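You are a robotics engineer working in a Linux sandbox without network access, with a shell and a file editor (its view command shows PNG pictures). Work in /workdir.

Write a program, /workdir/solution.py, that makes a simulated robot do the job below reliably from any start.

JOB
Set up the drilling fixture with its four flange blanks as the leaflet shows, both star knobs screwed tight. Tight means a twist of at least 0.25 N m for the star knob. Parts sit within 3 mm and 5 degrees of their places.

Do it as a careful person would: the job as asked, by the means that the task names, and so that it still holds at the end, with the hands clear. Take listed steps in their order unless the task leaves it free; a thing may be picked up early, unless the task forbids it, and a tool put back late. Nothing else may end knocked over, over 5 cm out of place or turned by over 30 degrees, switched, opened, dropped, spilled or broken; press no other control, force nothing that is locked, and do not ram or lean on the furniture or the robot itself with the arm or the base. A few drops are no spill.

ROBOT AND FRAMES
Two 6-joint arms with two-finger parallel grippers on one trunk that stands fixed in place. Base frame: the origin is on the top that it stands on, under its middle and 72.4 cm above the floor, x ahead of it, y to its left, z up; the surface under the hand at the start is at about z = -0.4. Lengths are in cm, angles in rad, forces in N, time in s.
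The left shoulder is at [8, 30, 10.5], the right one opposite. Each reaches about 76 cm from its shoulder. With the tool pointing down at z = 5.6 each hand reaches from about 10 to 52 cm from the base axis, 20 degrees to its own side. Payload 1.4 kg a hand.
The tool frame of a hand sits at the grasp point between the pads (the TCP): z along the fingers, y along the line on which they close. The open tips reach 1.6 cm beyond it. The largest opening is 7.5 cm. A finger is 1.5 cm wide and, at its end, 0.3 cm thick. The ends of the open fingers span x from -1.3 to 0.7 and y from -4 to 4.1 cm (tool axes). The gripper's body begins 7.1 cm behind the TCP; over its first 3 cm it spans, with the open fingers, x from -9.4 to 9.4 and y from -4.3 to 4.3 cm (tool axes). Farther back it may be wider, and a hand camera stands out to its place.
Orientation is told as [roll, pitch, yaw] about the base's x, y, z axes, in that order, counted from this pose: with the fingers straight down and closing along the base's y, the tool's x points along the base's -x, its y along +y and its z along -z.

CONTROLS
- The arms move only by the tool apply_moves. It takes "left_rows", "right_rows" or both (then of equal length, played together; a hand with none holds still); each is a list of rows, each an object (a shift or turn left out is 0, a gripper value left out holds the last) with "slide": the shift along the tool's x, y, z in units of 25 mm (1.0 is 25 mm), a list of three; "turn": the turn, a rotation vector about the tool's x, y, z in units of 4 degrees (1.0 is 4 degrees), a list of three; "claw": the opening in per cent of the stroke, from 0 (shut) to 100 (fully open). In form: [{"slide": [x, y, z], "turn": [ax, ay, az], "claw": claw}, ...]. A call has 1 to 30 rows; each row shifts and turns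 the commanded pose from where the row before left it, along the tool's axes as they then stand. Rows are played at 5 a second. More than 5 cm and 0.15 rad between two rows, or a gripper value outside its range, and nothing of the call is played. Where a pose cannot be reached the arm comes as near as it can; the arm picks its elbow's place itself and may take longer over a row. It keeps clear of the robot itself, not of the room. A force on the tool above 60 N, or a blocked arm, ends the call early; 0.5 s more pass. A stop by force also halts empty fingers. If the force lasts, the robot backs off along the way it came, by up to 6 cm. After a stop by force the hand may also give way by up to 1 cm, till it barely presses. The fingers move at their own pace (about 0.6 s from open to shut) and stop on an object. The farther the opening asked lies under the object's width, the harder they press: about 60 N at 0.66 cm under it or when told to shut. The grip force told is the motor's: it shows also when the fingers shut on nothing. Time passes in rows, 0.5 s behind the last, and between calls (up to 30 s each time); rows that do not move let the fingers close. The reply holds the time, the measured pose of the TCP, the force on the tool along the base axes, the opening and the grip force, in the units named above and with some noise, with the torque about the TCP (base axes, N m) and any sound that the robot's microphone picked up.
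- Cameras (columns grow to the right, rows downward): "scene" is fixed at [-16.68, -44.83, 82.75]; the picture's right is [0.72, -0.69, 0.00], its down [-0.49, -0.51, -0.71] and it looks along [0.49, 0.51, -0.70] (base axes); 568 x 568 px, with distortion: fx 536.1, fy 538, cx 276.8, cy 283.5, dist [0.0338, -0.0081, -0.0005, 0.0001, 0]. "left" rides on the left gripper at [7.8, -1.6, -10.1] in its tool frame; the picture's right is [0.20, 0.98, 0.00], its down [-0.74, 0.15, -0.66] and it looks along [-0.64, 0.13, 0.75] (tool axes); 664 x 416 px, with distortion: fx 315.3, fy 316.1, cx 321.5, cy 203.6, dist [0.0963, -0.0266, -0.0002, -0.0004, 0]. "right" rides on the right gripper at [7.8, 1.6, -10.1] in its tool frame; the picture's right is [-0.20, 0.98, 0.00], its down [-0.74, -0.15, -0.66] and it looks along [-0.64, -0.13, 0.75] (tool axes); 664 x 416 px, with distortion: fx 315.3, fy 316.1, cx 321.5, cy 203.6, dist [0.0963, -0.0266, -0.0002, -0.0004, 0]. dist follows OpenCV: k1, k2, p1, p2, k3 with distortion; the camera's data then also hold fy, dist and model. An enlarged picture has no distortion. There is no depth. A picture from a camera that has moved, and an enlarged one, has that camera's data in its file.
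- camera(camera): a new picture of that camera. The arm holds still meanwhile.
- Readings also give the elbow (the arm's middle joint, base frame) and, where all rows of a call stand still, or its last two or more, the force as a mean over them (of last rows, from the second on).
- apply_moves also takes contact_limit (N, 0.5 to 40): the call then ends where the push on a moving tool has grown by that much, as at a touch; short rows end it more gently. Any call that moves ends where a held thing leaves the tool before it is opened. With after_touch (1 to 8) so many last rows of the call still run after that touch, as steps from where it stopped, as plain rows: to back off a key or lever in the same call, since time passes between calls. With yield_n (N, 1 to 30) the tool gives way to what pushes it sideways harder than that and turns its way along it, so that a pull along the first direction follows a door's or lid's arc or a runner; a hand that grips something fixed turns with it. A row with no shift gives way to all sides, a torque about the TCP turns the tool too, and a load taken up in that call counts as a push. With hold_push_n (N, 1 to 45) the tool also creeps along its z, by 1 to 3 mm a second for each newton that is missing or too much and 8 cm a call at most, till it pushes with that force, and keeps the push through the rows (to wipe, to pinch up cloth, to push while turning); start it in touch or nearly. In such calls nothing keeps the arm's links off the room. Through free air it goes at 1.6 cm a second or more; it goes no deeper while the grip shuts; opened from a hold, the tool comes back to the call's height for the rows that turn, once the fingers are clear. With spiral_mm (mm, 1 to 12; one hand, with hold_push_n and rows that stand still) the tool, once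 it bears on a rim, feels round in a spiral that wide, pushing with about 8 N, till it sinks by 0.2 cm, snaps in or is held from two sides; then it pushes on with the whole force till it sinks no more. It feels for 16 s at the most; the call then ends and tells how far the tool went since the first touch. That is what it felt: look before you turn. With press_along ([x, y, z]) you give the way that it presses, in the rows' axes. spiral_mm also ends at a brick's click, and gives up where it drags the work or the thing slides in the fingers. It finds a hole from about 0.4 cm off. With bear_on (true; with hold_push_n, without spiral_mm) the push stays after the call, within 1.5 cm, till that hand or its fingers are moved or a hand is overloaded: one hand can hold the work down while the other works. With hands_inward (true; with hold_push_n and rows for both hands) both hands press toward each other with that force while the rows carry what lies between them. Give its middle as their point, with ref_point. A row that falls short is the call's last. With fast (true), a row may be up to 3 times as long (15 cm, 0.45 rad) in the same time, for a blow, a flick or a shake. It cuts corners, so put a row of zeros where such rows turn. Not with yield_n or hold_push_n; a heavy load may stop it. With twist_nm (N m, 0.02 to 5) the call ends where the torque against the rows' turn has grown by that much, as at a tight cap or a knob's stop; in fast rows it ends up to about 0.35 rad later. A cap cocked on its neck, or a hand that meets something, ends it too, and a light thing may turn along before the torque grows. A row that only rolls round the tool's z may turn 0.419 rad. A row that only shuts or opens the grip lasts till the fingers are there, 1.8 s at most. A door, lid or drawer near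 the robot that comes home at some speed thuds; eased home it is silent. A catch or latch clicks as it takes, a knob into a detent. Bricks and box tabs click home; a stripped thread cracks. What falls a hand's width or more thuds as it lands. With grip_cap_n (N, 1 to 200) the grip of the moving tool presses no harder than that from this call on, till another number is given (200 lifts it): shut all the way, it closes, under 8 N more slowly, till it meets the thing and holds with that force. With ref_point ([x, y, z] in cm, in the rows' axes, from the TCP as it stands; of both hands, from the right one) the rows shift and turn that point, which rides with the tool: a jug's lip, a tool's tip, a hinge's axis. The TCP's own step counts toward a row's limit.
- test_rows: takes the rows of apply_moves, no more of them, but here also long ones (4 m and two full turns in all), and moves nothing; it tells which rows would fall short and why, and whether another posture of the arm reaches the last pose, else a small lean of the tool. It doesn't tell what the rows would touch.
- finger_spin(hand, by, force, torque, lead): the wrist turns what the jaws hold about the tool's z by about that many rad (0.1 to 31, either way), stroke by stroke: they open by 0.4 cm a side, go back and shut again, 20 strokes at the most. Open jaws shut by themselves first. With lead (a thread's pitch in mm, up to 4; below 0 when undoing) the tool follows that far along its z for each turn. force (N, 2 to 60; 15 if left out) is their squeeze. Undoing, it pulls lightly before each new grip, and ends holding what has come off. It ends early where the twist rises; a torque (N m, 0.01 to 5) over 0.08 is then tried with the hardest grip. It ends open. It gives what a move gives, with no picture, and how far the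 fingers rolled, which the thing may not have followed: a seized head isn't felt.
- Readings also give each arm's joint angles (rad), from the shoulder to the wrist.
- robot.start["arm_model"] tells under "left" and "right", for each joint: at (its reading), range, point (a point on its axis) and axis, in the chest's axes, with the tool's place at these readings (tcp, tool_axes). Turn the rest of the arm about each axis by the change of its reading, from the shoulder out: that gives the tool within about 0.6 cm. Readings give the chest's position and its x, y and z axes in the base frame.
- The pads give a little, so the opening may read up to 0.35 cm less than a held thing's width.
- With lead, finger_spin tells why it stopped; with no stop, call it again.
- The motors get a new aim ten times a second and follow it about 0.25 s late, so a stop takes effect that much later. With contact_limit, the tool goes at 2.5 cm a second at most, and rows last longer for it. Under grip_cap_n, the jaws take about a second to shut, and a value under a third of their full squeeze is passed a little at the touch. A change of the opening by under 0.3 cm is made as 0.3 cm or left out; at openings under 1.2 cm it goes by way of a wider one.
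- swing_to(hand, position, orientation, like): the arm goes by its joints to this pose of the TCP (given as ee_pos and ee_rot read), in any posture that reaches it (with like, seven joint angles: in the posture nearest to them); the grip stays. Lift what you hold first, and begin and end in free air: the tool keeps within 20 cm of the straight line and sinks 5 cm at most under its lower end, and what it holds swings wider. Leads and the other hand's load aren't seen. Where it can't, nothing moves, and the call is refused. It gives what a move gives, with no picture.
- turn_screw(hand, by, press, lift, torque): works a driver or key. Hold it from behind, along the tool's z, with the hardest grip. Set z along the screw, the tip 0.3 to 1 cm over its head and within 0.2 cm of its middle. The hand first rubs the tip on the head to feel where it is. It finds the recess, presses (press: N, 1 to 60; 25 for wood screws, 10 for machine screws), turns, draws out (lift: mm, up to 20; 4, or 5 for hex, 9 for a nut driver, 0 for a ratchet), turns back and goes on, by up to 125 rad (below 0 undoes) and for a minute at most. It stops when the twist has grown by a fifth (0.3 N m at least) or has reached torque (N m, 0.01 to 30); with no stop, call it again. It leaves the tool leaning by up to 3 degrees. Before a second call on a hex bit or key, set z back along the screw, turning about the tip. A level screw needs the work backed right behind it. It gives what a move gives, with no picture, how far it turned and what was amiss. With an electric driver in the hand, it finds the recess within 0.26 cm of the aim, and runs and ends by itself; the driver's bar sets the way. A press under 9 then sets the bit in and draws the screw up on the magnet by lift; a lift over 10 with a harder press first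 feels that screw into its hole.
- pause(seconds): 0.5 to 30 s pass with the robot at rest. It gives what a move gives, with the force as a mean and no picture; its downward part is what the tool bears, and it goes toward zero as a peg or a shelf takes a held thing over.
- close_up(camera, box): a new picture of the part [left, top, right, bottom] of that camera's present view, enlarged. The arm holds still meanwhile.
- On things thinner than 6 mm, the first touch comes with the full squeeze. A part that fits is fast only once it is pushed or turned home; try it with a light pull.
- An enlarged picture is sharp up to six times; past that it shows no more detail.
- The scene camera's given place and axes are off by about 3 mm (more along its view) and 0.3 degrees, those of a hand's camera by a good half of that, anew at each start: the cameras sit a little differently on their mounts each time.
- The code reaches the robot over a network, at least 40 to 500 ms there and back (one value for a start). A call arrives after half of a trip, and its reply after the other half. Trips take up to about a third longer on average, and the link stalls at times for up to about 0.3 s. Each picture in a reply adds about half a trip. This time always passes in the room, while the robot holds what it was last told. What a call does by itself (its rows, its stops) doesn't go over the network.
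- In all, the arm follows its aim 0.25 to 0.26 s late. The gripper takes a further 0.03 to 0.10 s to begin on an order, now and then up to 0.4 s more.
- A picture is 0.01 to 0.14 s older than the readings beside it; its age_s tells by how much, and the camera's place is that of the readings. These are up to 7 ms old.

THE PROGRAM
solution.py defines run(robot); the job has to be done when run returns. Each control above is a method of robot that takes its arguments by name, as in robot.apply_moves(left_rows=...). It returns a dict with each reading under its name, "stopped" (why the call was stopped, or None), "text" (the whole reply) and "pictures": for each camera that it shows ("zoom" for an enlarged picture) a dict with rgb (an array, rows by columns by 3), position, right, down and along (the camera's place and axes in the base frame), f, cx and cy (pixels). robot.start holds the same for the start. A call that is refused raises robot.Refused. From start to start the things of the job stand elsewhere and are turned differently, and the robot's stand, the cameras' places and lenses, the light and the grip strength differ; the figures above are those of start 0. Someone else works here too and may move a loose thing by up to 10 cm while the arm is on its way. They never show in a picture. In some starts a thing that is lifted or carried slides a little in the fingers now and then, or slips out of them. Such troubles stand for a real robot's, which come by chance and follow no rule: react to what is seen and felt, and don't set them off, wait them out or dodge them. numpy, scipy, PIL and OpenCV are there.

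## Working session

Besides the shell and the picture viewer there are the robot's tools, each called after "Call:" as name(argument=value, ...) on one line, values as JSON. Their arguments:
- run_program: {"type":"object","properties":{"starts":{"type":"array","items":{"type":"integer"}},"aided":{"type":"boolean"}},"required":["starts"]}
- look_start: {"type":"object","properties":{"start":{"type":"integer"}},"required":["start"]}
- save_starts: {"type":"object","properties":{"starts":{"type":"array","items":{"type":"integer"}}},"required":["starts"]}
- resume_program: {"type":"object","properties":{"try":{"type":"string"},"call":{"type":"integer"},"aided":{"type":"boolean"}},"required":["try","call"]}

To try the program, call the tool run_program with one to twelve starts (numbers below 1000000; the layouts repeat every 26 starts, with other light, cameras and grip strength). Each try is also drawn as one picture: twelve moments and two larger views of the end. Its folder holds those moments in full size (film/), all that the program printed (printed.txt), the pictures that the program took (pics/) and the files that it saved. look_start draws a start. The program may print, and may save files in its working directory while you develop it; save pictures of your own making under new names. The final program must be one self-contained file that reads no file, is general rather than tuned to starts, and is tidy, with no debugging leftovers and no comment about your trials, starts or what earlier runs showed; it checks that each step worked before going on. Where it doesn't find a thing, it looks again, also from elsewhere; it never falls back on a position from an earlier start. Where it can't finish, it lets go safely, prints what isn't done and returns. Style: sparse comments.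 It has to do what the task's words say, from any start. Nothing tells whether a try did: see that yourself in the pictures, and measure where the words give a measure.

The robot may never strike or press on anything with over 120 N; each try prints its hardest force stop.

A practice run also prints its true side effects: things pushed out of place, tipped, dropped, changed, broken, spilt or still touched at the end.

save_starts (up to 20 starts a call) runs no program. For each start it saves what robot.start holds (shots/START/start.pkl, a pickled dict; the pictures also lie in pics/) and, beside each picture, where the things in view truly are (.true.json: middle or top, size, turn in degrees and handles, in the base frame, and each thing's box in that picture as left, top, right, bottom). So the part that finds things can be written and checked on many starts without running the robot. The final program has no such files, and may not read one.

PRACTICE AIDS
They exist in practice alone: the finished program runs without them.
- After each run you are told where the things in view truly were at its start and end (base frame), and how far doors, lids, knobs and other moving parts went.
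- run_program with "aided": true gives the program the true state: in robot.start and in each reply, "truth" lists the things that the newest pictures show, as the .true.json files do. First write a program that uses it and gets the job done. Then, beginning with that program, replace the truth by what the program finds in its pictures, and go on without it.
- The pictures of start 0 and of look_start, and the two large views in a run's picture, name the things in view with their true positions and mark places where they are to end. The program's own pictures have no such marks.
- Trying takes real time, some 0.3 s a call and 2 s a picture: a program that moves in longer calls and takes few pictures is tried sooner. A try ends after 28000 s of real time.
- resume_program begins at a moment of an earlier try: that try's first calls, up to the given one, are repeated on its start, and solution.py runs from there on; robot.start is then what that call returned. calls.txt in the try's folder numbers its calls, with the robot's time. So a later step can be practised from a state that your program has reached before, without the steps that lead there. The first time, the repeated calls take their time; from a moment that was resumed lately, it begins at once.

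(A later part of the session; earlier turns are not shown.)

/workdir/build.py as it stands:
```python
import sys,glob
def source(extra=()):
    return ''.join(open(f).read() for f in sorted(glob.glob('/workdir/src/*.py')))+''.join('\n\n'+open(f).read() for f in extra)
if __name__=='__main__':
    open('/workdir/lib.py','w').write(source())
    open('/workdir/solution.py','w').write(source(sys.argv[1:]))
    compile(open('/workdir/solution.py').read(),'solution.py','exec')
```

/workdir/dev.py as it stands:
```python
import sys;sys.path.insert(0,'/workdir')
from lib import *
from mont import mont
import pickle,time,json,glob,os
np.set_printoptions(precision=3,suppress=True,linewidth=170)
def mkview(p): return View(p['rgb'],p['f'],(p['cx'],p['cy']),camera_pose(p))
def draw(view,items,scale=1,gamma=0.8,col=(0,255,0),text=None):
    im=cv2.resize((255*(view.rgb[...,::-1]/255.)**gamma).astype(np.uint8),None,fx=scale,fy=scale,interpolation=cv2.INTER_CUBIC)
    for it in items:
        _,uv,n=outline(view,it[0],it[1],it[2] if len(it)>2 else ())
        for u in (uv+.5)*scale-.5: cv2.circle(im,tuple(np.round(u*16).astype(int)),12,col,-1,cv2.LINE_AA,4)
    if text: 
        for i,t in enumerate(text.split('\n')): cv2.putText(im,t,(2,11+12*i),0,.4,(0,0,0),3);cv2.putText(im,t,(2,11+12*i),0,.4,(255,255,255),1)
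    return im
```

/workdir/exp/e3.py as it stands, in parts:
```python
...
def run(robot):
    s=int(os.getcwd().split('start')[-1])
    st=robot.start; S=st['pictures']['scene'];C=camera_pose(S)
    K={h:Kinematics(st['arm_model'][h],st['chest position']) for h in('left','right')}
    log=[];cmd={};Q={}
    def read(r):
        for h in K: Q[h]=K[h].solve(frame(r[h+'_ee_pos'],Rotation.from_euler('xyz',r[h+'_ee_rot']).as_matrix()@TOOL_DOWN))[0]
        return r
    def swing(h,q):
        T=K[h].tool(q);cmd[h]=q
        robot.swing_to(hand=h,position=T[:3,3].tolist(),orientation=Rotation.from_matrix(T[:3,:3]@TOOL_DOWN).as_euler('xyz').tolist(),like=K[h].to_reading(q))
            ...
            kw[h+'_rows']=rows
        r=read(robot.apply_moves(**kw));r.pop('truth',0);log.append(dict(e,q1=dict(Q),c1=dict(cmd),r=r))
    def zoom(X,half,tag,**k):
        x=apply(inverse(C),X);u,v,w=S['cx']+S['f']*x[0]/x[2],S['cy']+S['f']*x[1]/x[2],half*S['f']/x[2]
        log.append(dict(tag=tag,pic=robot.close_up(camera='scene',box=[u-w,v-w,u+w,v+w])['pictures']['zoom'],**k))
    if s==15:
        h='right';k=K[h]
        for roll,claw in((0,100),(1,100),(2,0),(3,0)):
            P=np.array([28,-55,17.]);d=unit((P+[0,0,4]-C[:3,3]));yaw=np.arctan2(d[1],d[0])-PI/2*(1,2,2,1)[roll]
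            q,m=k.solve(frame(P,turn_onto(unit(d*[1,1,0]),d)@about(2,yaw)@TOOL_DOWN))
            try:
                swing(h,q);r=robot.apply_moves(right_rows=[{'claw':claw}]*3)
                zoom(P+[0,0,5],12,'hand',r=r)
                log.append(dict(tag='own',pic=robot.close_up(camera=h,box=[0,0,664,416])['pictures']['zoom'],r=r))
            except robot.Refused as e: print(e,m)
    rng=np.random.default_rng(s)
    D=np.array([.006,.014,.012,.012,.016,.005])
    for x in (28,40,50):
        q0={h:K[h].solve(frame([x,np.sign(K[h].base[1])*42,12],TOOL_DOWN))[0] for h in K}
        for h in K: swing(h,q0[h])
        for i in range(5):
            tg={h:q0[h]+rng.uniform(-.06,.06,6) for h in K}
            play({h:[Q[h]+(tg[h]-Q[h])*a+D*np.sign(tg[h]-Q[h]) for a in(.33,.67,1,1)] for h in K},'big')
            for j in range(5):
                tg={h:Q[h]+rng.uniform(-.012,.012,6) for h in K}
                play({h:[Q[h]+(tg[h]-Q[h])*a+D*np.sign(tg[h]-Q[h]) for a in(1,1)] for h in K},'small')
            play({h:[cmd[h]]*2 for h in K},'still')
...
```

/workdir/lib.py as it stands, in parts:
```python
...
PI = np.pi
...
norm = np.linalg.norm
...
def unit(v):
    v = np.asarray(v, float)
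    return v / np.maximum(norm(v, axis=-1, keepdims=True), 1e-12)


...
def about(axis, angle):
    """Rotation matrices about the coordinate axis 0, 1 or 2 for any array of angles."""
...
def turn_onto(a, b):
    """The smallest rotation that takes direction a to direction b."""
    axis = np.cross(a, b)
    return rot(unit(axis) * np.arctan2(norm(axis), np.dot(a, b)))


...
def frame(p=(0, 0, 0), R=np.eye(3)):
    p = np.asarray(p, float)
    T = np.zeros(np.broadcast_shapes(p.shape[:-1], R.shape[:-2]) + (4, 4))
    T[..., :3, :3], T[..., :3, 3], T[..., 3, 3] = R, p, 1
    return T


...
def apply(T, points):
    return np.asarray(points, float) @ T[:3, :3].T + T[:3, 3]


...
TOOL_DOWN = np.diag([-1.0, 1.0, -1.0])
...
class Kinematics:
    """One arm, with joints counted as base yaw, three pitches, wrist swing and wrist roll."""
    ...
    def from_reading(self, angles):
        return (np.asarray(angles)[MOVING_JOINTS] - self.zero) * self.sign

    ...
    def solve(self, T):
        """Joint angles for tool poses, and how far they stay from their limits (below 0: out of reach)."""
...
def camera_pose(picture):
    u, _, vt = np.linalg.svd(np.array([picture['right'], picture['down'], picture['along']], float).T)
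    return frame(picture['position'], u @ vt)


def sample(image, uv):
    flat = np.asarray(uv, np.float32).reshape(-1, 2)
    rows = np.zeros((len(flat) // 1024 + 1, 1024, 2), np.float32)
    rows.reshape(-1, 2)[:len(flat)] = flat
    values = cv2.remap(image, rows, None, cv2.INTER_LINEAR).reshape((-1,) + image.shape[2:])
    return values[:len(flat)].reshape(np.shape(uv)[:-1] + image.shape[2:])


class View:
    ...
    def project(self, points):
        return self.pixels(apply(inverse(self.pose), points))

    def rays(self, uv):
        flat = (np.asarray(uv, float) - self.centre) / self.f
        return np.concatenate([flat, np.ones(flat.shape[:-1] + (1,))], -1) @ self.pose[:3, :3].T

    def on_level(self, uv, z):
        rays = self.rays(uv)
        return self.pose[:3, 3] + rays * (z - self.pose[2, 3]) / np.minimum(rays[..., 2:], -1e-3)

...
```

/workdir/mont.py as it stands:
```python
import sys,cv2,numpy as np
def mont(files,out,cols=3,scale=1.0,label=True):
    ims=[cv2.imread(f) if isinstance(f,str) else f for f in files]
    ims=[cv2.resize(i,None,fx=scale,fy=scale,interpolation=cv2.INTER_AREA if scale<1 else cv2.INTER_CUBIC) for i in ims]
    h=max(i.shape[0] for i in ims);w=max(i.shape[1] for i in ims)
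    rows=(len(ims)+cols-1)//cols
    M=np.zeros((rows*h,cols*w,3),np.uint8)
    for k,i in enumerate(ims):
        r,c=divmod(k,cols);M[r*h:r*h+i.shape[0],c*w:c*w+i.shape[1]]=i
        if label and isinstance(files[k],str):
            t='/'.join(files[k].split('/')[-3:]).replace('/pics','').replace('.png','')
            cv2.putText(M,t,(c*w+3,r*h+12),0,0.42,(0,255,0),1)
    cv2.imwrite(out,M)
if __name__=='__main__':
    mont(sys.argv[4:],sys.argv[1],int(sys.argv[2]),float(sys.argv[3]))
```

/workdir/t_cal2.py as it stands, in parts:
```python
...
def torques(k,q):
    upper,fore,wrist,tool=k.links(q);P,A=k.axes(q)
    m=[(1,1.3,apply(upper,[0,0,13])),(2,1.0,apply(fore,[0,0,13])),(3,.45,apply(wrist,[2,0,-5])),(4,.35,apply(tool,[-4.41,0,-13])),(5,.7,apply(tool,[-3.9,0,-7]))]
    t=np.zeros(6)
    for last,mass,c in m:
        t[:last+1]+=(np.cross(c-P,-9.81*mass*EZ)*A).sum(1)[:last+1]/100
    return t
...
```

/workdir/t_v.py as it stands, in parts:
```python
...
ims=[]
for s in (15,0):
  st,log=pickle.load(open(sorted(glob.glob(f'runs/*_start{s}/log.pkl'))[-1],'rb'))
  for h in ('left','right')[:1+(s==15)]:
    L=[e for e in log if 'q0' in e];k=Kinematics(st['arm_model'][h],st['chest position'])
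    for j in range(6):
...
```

Call:
run_program(starts=[15,0], aided=true)

```text
start 15: the program crashed; ended at 84 s after 83 calls; force stops 0; side effects: none; picture: runs/007_start15/film.png
truly, at the start (base frame, cm): locating pin middle [54.7, 18.0, 1.3], turned -95.0 degrees; flange blank middle [51.8, -22.9, 0.9], turned 40.0 degrees; locating pin middle [42.0, -4.7, 1.6], turned 170.0 degrees; flange blank middle [16.9, -28.1, 0.9], turned -83.0 degrees; locating pin middle [57.3, 3.3, 1.6], turned 38.0 degrees; flange blank middle [27.4, -45.7, 0.9], turned 152.0 degrees; locating pin middle [15.1, 0.3, 1.6], turned 147.0 degrees; flange blank middle [20.8, -36.5, 0.9], turned 95.0 degrees; tooling ball middle [47.6, -14.0, 2.4], turned -107.0 degrees; brass setting puck middle [23.8, 15.1, 1.7], turned 168.0 degrees; lift spring middle [56.8, 11.8, 1.3], turned 25.0 degrees; bridge clamp middle [46.2, -37.5, 1.0], turned 54.0 degrees; lift spring middle [48.5, -3.5, 1.3], turned 169.0 degrees; bridge clamp middle [59.5, -50.1, 0.7], turned 75.0 degrees; thick washer middle [22.8, 5.5, 0.2], turned 152.0 degrees; star knob middle [29.2, 28.4, 1.0], turned 132.0 degrees
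truly, at the end (base frame, cm): flange blank middle [51.8, -22.9, 0.9], turned 40.0 degrees; locating pin middle [42.0, -4.7, 1.6], turned 170.0 degrees; flange blank middle [16.9, -28.1, 0.9], turned -83.0 degrees; locating pin middle [57.3, 3.3, 1.6], turned 38.0 degrees; flange blank middle [27.4, -45.7, 0.9], turned 152.0 degrees; locating pin middle [15.1, 0.3, 1.6], turned 147.0 degrees; flange blank middle [20.8, -36.5, 0.9], turned 95.0 degrees; tooling ball middle [47.6, -14.0, 2.4], turned -107.0 degrees; brass setting puck middle [23.8, 15.1, 1.7], turned 168.0 degrees; lift spring middle [56.8, 11.8, 1.3], turned 25.0 degrees; bridge clamp middle [46.2, -37.5, 1.0], turned 54.0 degrees; lift spring middle [48.5, -3.5, 1.3], turned 169.0 degrees; bridge clamp middle [59.5, -50.1, 0.7], turned 75.0 degrees; thick washer middle [22.8, 5.5, 0.2], turned 152.0 degrees; star knob middle [22.2, -1.9, 1.0], turned -51.0 degrees; star knob middle [29.2, 28.4, 1.0], turned 132.0 degrees
it found no way there; nothing moved -0.1540064563393242
it found no way there; nothing moved -0.08015973621947792
it found no way there; nothing moved -0.08015973621947792
it found no way there; nothing moved -0.1540064563393242
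Traceback (most recent call last):
  File "solution.py", line 529, in run
    for h in K: swing(h,q0[h])
                ~~~~~^^^^^^^^^
  File "solution.py", line 501, in swing
    robot.swing_to(hand=h,position=T[:3,3].tolist(),orientation=Rotation.from_matrix(T[:3,:3]@TOOL_DOWN).as_euler('xyz').tolist(),like=K[h].to_reading(q))
    ~~~~~~~~~~~~~~^^^^^^^^^^^^^^^^^^^^^^^^^^^^^^^^^^^^^^^^^^^^^^^^^^^^^^^^^^^^^^^^^^^^^^^^^^^^^^^^^^^^^^^^^^^^^^^^^^^^^^^^^^^^^^^^^^^^^^^^^^^^^^^^^^^^^^^^
Refused: it found no way there; nothing moved

start 0: the program crashed; ended at 86 s after 79 calls; force stops 0; side effects: none; picture: runs/007_start0/film.png
truly, at the start (base frame, cm): locating pin middle [50.4, 10.5, 1.4], turned 160.0 degrees; flange blank middle [11.5, -0.6, 0.7], turned 161.0 degrees; locating pin middle [30.3, 31.0, 1.4], turned -128.0 degrees; flange blank middle [28.1, -28.5, 0.7], turned 54.0 degrees; locating pin middle [36.5, 26.2, 1.4], turned -31.0 degrees; flange blank middle [14.0, 18.2, 0.7], turned 75.0 degrees; locating pin middle [14.1, 35.1, 1.4], turned 143.0 degrees; flange blank middle [25.5, -12.8, 0.7], turned -48.0 degrees; tooling ball middle [44.4, 55.7, 2.2], turned 151.0 degrees; brass setting puck middle [46.8, -4.1, 1.5], turned -139.0 degrees; lift spring middle [43.8, 25.1, 1.1], turned -43.0 degrees; bridge clamp middle [45.1, -29.0, 0.5], turned 86.0 degrees; thick washer middle [57.3, 35.8, 0.0], turned -159.0 degrees; lift spring middle [27.1, 38.0, 1.1], turned 179.0 degrees; bridge clamp middle [7.8, -10.9, 0.5], turned 112.0 degrees; thick washer middle [19.0, 24.2, 0.0], turned 125.0 degrees
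truly, at the end (base frame, cm): locating pin middle [50.4, 10.5, 1.4], turned 160.0 degrees; flange blank middle [11.5, -0.6, 0.7], turned 161.0 degrees; locating pin middle [30.3, 31.0, 1.4], turned -128.0 degrees; locating pin middle [36.5, 26.2, 1.4], turned -31.0 degrees; flange blank middle [14.0, 18.2, 0.7], turned 75.0 degrees; locating pin middle [14.1, 35.1, 1.4], turned 143.0 degrees; flange blank middle [25.5, -12.8, 0.7], turned -48.0 degrees; tooling ball middle [44.4, 55.7, 2.2], turned 151.0 degrees; brass setting puck middle [46.8, -4.1, 1.5], turned -139.0 degrees; lift spring middle [43.8, 25.1, 1.1], turned -43.0 degrees; bridge clamp middle [45.1, -29.0, 0.5], turned 86.0 degrees; thick washer middle [57.3, 35.8, 0.0], turned -159.0 degrees; lift spring middle [27.1, 38.0, 1.1], turned 179.0 degrees; bridge clamp middle [7.8, -10.9, 0.5], turned 112.0 degrees; thick washer middle [19.0, 24.2, 0.0], turned 125.0 degrees; star knob middle [25.2, 21.5, 0.8], turned 25.0 degrees
Traceback (most recent call last):
  File "solution.py", line 529, in run
    for h in K: swing(h,q0[h])
                ~~~~~^^^^^^^^^
  File "solution.py", line 501, in swing
    robot.swing_to(hand=h,position=T[:3,3].tolist(),orientation=Rotation.from_matrix(T[:3,:3]@TOOL_DOWN).as_euler('xyz').tolist(),like=K[h].to_reading(q))
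    ~~~~~~~~~~~~~~^^^^^^^^^^^^^^^^^^^^^^^^^^^^^^^^^^^^^^^^^^^^^^^^^^^^^^^^^^^^^^^^^^^^^^^^^^^^^^^^^^^^^^^^^^^^^^^^^^^^^^^^^^^^^^^^^^^^^^^^^^^^^^^^^^^^^^^^
Refused: it found no way there; nothing moved
```

```bash
cd /workdir; rm /tmp/a.png /tmp/b.png; python t_v.py
```

```text
Traceback (most recent call last):
  File "/workdir/t_v.py", line 15, in <module>
    fits=[np.polyfit(E[:,j],tau[:,j],1) for j in range(6)]
                     ~^^^^^
IndexError: too many indices for array: array is 1-dimensional, but 2 were indexed
```

View /tmp/a.png

```text
The path /tmp/a.png does not exist. Please provide a valid path.
```

View /tmp/b.png

```text
The path /tmp/b.png does not exist. Please provide a valid path.
```

```bash
cd /workdir; python - <<'EOF'
s=open('exp/e3.py').read()
s=s.replace("(28,40,50)","(26,36,45)")
s=s.replace("""            P=np.array([28,-55,17.]);d=unit((P+[0,0,4]-C[:3,3]));yaw=np.arctan2(d[1],d[0])-PI/2*(1,2,2,1)[roll]
            q,m=k.solve(frame(P,turn_onto(unit(d*[1,1,0]),d)@about(2,yaw)@TOOL_DOWN))
""","""            P=np.array([22,-60,12.]);d=unit((P+[0,0,4]-C[:3,3]));yaw=np.arctan2(d[1],d[0])-PI/2*(1,2,0,1)[roll]
            q,m=k.solve(frame(P,turn_onto(unit(d*[1,1,0]),d)@about(2,yaw)@TOOL_DOWN))
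""")
open('exp/e3.py','w').write(s)
from dev import *
st=pickle.load(open('shots/15/start.pkl','rb'));C=camera_pose(st['pictures']['scene']);k=Kinematics(st['arm_model']['right'],st['chest position'])
for roll in range(3):
    P=np.array([22,-60,12.]);d=unit((P+[0,0,4]-C[:3,3]));yaw=np.arctan2(d[1],d[0])-PI/2*(1,2,0,1)[roll]
    print(k.solve(frame(P,turn_onto(unit(d*[1,1,0]),d)@about(2,yaw)@TOOL_DOWN))[1],mkview(st['pictures']['scene']).project(P))
print(k.solve(frame([45,-42,12],TOOL_DOWN)))
EOF
python build.py exp/e3.py; sed -i 's/for s in (15,0):/for s in (15,):/' t_v.py
```

```text
0.10477230054394404 [413.858 362.826]
0.15875710508254803 [413.858 362.826]
0.17091366916044937 [413.858 362.826]
(array([-0.27 ,  0.793,  0.737,  1.612, -0.   ,  0.27 ]), np.float64(-0.07585346740195087))
```

Call:
run_program(starts=[15])

```text
start 15: the program crashed; ended at 99 s after 99 calls; force stops 0; side effects: none; picture: runs/008_start15/film.png
truly, at the start (base frame, cm): locating pin middle [54.7, 18.0, 1.3], turned -95.0 degrees; flange blank middle [51.8, -22.9, 0.9], turned 40.0 degrees; locating pin middle [42.0, -4.7, 1.6], turned 170.0 degrees; flange blank middle [16.9, -28.1, 0.9], turned -83.0 degrees; locating pin middle [57.3, 3.3, 1.6], turned 38.0 degrees; flange blank middle [27.4, -45.7, 0.9], turned 152.0 degrees; locating pin middle [15.1, 0.3, 1.6], turned 147.0 degrees; flange blank middle [20.8, -36.5, 0.9], turned 95.0 degrees; tooling ball middle [47.6, -14.0, 2.4], turned -107.0 degrees; brass setting puck middle [23.8, 15.1, 1.7], turned 168.0 degrees; lift spring middle [56.8, 11.8, 1.3], turned 25.0 degrees; bridge clamp middle [46.2, -37.5, 1.0], turned 54.0 degrees; lift spring middle [48.5, -3.5, 1.3], turned 169.0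 degrees; bridge clamp middle [59.5, -50.1, 0.7], turned 75.0 degrees; thick washer middle [22.8, 5.5, 0.2], turned 152.0 degrees; star knob middle [29.2, 28.4, 1.0], turned 132.0 degrees
truly, at the end (base frame, cm): flange blank middle [51.8, -22.9, 0.9], turned 40.0 degrees; locating pin middle [42.0, -4.7, 1.6], turned 170.0 degrees; flange blank middle [16.9, -28.1, 0.9], turned -83.0 degrees; locating pin middle [57.3, 3.3, 1.6], turned 38.0 degrees; flange blank middle [27.4, -45.7, 0.9], turned 152.0 degrees; locating pin middle [15.1, 0.3, 1.6], turned 147.0 degrees; flange blank middle [20.8, -36.5, 0.9], turned 95.0 degrees; tooling ball middle [47.6, -14.0, 2.4], turned -107.0 degrees; brass setting puck middle [23.8, 15.1, 1.7], turned 168.0 degrees; lift spring middle [56.8, 11.8, 1.3], turned 25.0 degrees; bridge clamp middle [46.2, -37.5, 1.0], turned 54.0 degrees; lift spring middle [48.5, -3.5, 1.3], turned 169.0 degrees; bridge clamp middle [59.5, -50.1, 0.7], turned 75.0 degrees; thick washer middle [22.8, 5.5, 0.2], turned 152.0 degrees; star knob middle [22.2, -1.9, 1.0], turned -51.0 degrees; star knob middle [29.2, 28.4, 1.0], turned 132.0 degrees
Traceback (most recent call last):
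  File "solution.py", line 529, in run
    for h in K: swing(h,q0[h])
                ~~~~~^^^^^^^^^
  File "solution.py", line 501, in swing
    robot.swing_to(hand=h,position=T[:3,3].tolist(),orientation=Rotation.from_matrix(T[:3,:3]@TOOL_DOWN).as_euler('xyz').tolist(),like=K[h].to_reading(q))
    ~~~~~~~~~~~~~~^^^^^^^^^^^^^^^^^^^^^^^^^^^^^^^^^^^^^^^^^^^^^^^^^^^^^^^^^^^^^^^^^^^^^^^^^^^^^^^^^^^^^^^^^^^^^^^^^^^^^^^^^^^^^^^^^^^^^^^^^^^^^^^^^^^^^^^^
Refused: it found no way there; nothing moved
```

```bash
cd /workdir; python t_v.py
```

```text
Traceback (most recent call last):
  File "/workdir/t_v.py", line 15, in <module>
    fits=[np.polyfit(E[:,j],tau[:,j],1) for j in range(6)]
                     ~^^^^^
IndexError: too many indices for array: array is 1-dimensional, but 2 were indexed
```

View /tmp/a.png

```text
The path /tmp/a.png does not exist. Please provide a valid path.
```

View /tmp/b.png

```text
The path /tmp/b.png does not exist. Please provide a valid path.
```

```bash
cd /workdir; sed -i 's/\*42,12\],TOOL_DOWN))/*42,12],about(1,-.25)@TOOL_DOWN))/; s/(26,36,45)/(30,42,52)/' exp/e3.py; python build.py exp/e3.py; python - <<'EOF'
from dev import *
st=pickle.load(open('shots/15/start.pkl','rb'));k=Kinematics(st['arm_model']['right'],st['chest position'])
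for x in (30,42,52): print(k.solve(frame([x,-42,12],about(1,-.25)@TOOL_DOWN)))
EOF
```

```text
(array([-0.461, -0.072,  1.899,  1.089,  0.11 ,  0.449]), np.float64(0.44660959869894956))
(array([-0.32 ,  0.354,  1.412,  1.138,  0.078,  0.311]), np.float64(0.3981263304688456))
(array([-0.254,  0.883,  0.557,  1.459,  0.062,  0.247]), np.float64(0.07688129440036673))
```

Call:
run_program(starts=[15], aided=true)

```text
start 15: the program ran to its end; ended at 142 s after 137 calls; force stops 0; side effects: none; picture: runs/009_start15/film.png
truly, at the start (base frame, cm): locating pin middle [54.7, 18.0, 1.3], turned -95.0 degrees; flange blank middle [51.8, -22.9, 0.9], turned 40.0 degrees; locating pin middle [42.0, -4.7, 1.6], turned 170.0 degrees; flange blank middle [16.9, -28.1, 0.9], turned -83.0 degrees; locating pin middle [57.3, 3.3, 1.6], turned 38.0 degrees; flange blank middle [27.4, -45.7, 0.9], turned 152.0 degrees; locating pin middle [15.1, 0.3, 1.6], turned 147.0 degrees; flange blank middle [20.8, -36.5, 0.9], turned 95.0 degrees; tooling ball middle [47.6, -14.0, 2.4], turned -107.0 degrees; brass setting puck middle [23.8, 15.1, 1.7], turned 168.0 degrees; lift spring middle [56.8, 11.8, 1.3], turned 25.0 degrees; bridge clamp middle [46.2, -37.5, 1.0], turned 54.0 degrees; lift spring middle [48.5, -3.5, 1.3], turned 169.0 degrees; bridge clamp middle [59.5, -50.1, 0.7], turned 75.0 degrees; thick washer middle [22.8, 5.5, 0.2], turned 152.0 degrees; star knob middle [29.2, 28.4, 1.0], turned 132.0 degrees
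truly, at the end (base frame, cm): flange blank middle [51.8, -22.9, 0.9], turned 40.0 degrees; flange blank middle [16.9, -28.1, 0.9], turned -83.0 degrees; locating pin middle [57.3, 3.3, 1.6], turned 38.0 degrees; flange blank middle [27.4, -45.7, 0.9], turned 152.0 degrees; locating pin middle [15.1, 0.3, 1.6], turned 147.0 degrees; flange blank middle [20.8, -36.5, 0.9], turned 95.0 degrees; tooling ball middle [47.6, -14.0, 2.4], turned -107.0 degrees; brass setting puck middle [23.8, 15.1, 1.7], turned 168.0 degrees; lift spring middle [56.8, 11.8, 1.3], turned 25.0 degrees; bridge clamp middle [46.2, -37.5, 1.0], turned 54.0 degrees; lift spring middle [48.5, -3.5, 1.3], turned 169.0 degrees; bridge clamp middle [59.5, -50.1, 0.7], turned 75.0 degrees; thick washer middle [22.8, 5.5, 0.2], turned 152.0 degrees; star knob middle [22.2, -1.9, 1.0], turned -51.0 degrees; star knob middle [29.2, 28.4, 1.0], turned 132.0 degrees; clamp rest middle [43.5, -49.6, 0.4], turned 92.0 degrees
```

```bash
cd /workdir; python t_v.py
```

```text
15 left [[28.73, 1.28, 43.67, 0.25, 2.8, 3.71], [0.01, -0.16, -0.05, -0.13, 0.01, -0.01]] [0.188 0.52  0.708 0.762 0.125 0.066]
15 right [[25.89, -1.33, 42.74, 8.53, 2.65, 3.49], [-0.01, -0.05, 0.16, 0.1, 0.02, -0.01]] [0.174 0.57  0.8   0.809 0.127 0.066]
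```

View /tmp/a.png

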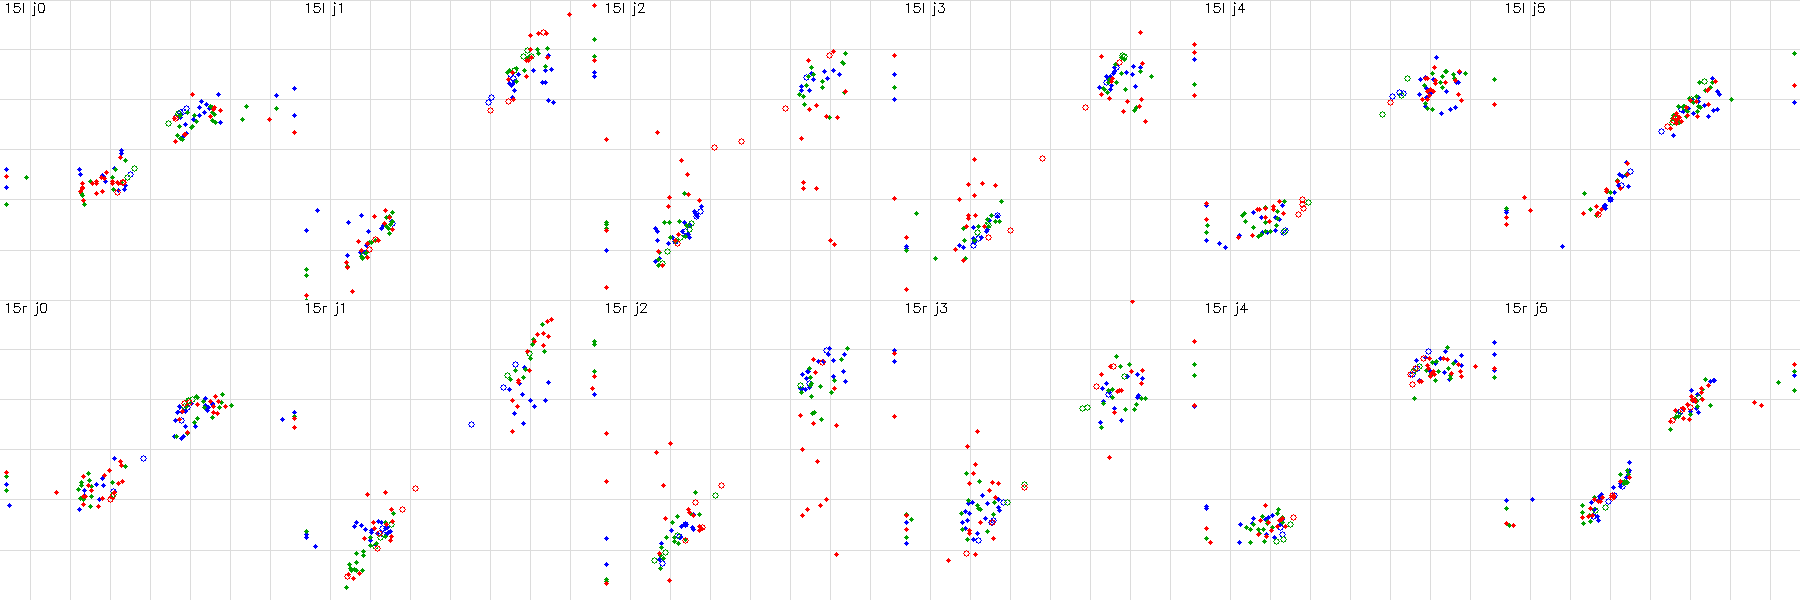

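View /tmp/b.png

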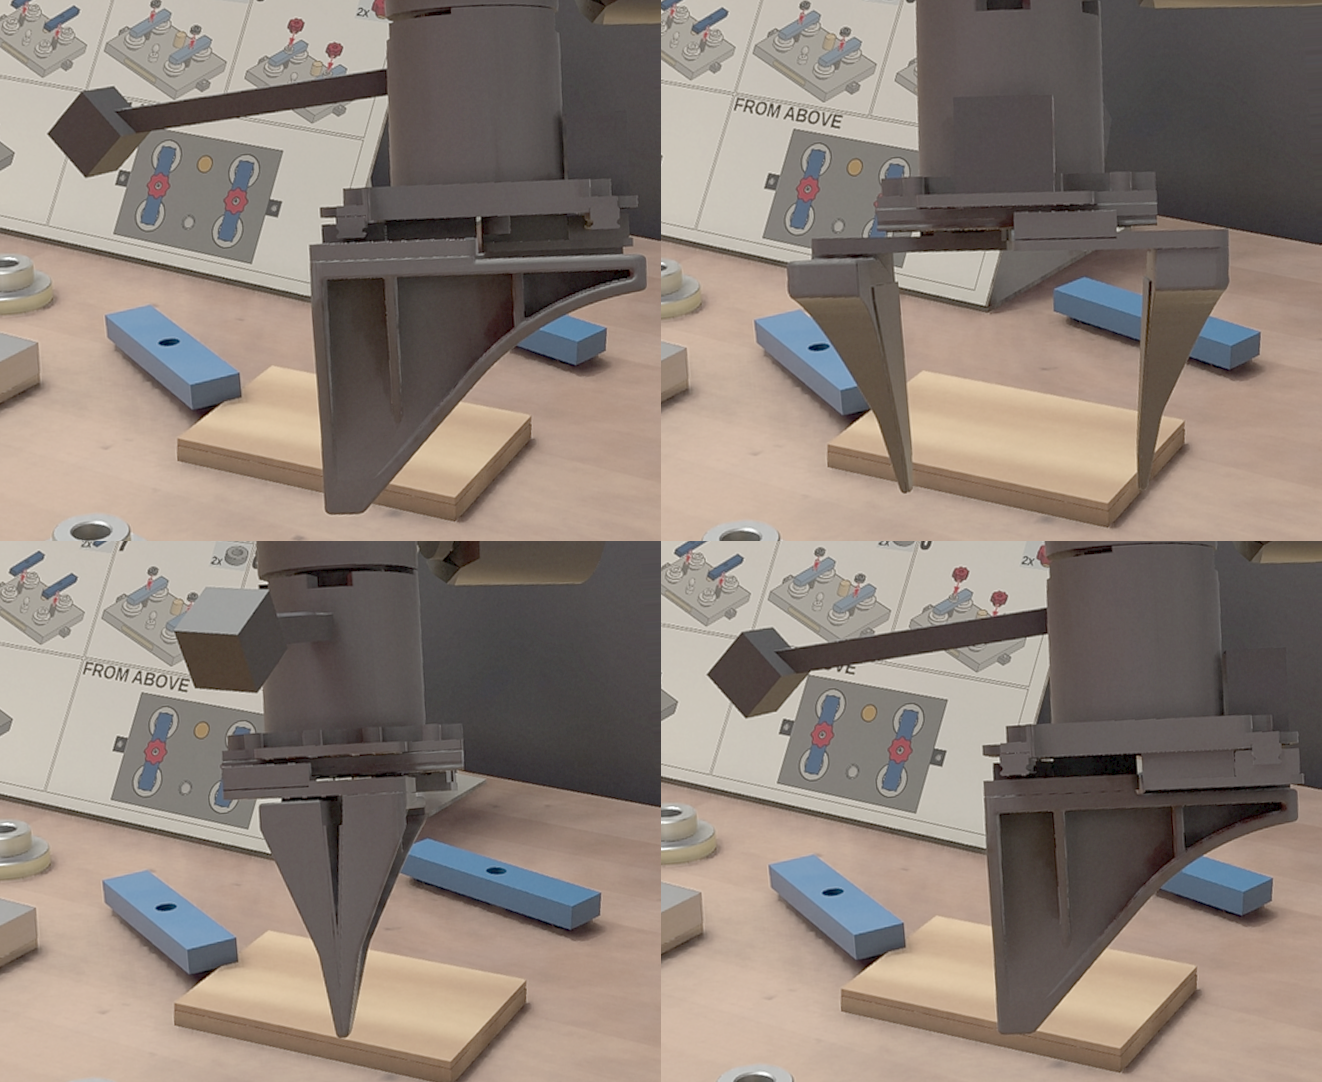

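```bash
cd /workdir
cat > t_v.py <<'EOF'
from dev import *
from scipy.optimize import least_squares
def V(f):
    p=json.load(open(f+'.json'));p['rgb']=cv2.imread(f+'.png')[...,::-1].copy();return mkview(p)
v=V('runs/001_start0/pics/001_zoom')
def corners(x):
    T=frame([x[0],x[1],-.2],about(2,x[2])@about(0,x[3]));return apply(T,[[0,x[5],0],[x[4],x[5],0],[0,0,0],[x[6],0,0],[x[4],x[7],0]])
r=least_squares(lambda x:(v.project(corners(x))-[(157,22),(541,259),(8,316),(272,556),(413,447)]).ravel(),[60,30,-1.7,1,35,28,33,10]);print('leaflet',r.x,r.cost)
v=V('runs/001_start0/pics/008_zoom')
for z in (1.2,1.6):
    P=v.on_level([(251,151),(351,275),(480,228),(292,157),(327,198),(364,241),(434,214)],z);print('rack',norm(np.diff(P,axis=0),axis=1),P[2],v.on_level((480,243),-.4))
def tri(obs):
    A=0;b=0
    for s,uv in obs:
        v=mkview(pickle.load(open(f'shots/{s}/start.pkl','rb'))['pictures']['scene']);d=unit(v.rays(uv));M=np.eye(3)-np.outer(d,d);A=A+M;b=b+M@v.pose[:3,3]
    return np.linalg.solve(A,b)
print('knee',tri([(3,(551,152)),(12,(398/.85,183/.85)),(20,(421/.85,156/.85))]),'foot',tri([(3,(388,398)),(12,(283/.85,338/.85)),(0,(150,428)),(15,(50/.85,268/.85))]),'head',tri([(8,(120,172)),(12,(375/.85,98/.85)),(3,(530,48))]))
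ims=[]
for s in (0,3,6,14,21,22):
    st=pickle.load(open(f'shots/{s}/start.pkl','rb'));v=mkview(st['pictures']['scene'])
    x,y=np.meshgrid(np.arange(90,-20,-.25),np.arange(80,-80,-.25),indexing='ij')
    im=sample(v.rgb,v.project(np.dstack([x,y,0*x])))[...,::-1].copy()
    im[::40,::4]=(0,255,0);im[::4,::40]=(0,255,0);ims.append(im)
mont(ims,'/tmp/a.png',3)
EOF
python t_v.py
```

```text
leaflet [59.619 28.586 -1.752  1.038 41.918 29.954 37.117 14.   ] 0.24535177790887291
rack [19.122 11.829 19.128  6.688  6.604  6.624] [49.563 26.537  1.2  ] [49.526 26.521 -0.4  ]
rack [19.028 11.771 19.034  6.655  6.572  6.592] [49.238 26.187  1.6  ] [49.526 26.521 -0.4  ]
knee [-15.641  -1.313  54.597] foot [-0.093  0.525  7.72 ] head [-11.219   0.886  66.477]
```

View /tmp/a.png

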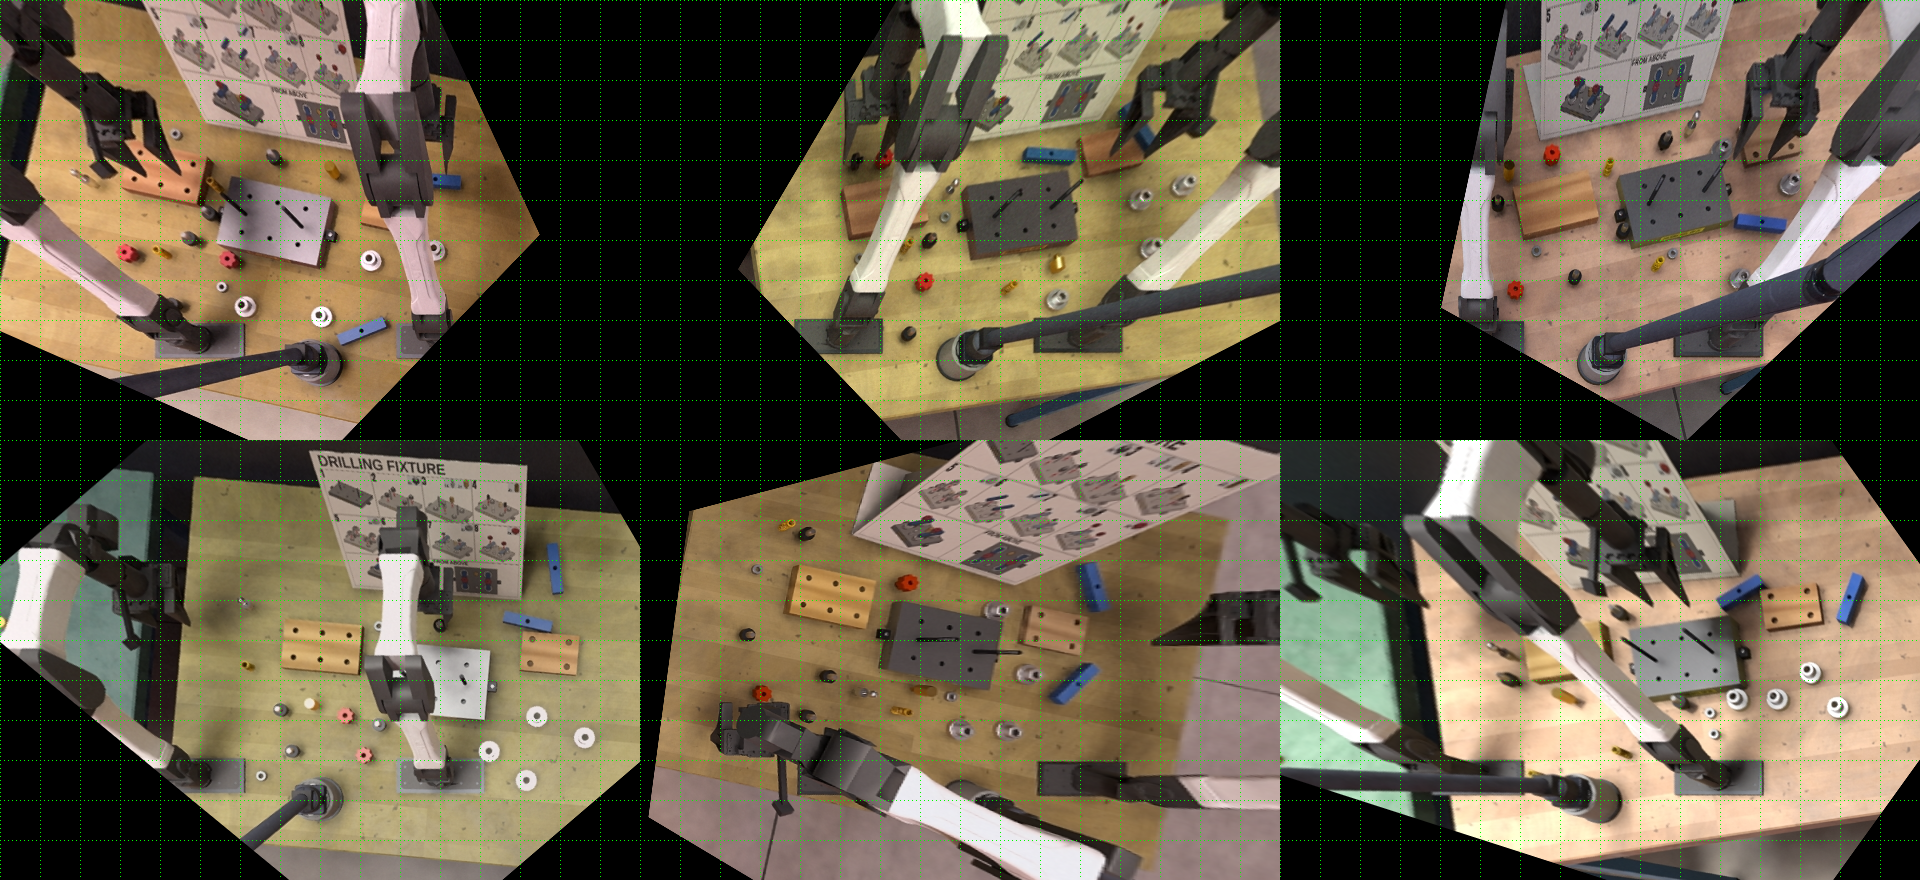

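```bash
cd /workdir
cat > t_v.py <<'EOF'
from t_cal2 import *
st,log=pickle.load(open('runs/009_start15/log.pkl','rb'))
for h in ('left','right'):
    L=[e for e in log if 'q0' in e];k=Kinematics(st['arm_model'][h],st['chest position'])
    for g in range(3):
        G=L[35*g:35*g+35];tq=torques(k,G[0]['q0'][h])
        E=np.array([e['c1'][h]-e['q1'][h] for e in G]);D=np.array([e['q1'][h]-e['q0'][h] for e in G])
        txt=''
        for j in range(6):
            txt+=f' |t{tq[j]:4.1f}'
            for sg in(1,-1):
                m=D[:,j]*sg>.0035;txt+=f' {np.median(E[m,j])*1e3:3.0f}~{E[m,j].std()*1e3:.0f}'
        print(h[0],txt)
    print('  ik-vs-read',np.array([e['q1'][h]-k.from_reading(e['r'][h+'_joint angles']) for e in L]).reshape(3,35,6).std(1)[[0,2]].round(4).tolist(),'still',np.array([e['q1'][h]-e['q0'][h] for e in L if e['tag']=='still'])[:10].std(0).round(4))
EOF
python t_v.py
```

```text
l  |t 0.0   7~3  -4~2 |t 4.9  14~3 -15~3 |t 5.4  15~2 -17~2 |t 0.4  16~2 -19~2 |t 0.1  12~2 -15~3 |t 0.0   8~2 -12~0
l  |t 0.0   6~2  -6~3 |t 8.2  20~2 -25~3 |t 5.5  13~4 -15~2 |t 0.5  13~3 -18~4 |t 0.1  14~3 -14~2 |t-0.0   9~5 -10~2
l  |t 0.0   6~2  -7~2 |t11.3  15~17 -18~9 |t 5.2  -2~11  -5~9 |t 0.5  10~9 -11~10 |t 0.0  12~2 -12~2 |t 0.0   9~3 -13~2
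  ik-vs-read [[0.0008, 0.0009, 0.0009, 0.0008, 0.0011, 0.001], [0.0006, 0.0019, 0.0039, 0.0022, 0.0009, 0.0007]] still [0.    0.001 0.    0.001 0.001 0.   ]
r  |t 0.0   8~2  -7~3 |t 4.9  10~2 -16~2 |t 5.4  17~2 -18~3 |t 0.5  10~3 -13~3 |t-0.1  17~2 -14~2 |t-0.0  15~4 -10~0
r  |t 0.0   8~2  -7~2 |t 8.2  20~3 -16~0 |t 5.5  11~5 -14~7 |t 0.5  10~3 -12~4 |t-0.1  15~2 -16~2 |t 0.0  13~2 -12~2
r  |t 0.0   8~2  -6~3 |t11.3  12~4 -14~10 |t 5.1 -10~12  -6~10 |t 0.6  12~10  -7~11 |t-0.0  16~1 -16~2 |t-0.0   9~4 -15~2
  ik-vs-read [[0.0008, 0.0008, 0.0009, 0.0008, 0.001, 0.001], [0.0006, 0.0021, 0.0037, 0.0024, 0.0009, 0.0009]] still [0.001 0.001 0.001 0.002 0.001 0.001]
```

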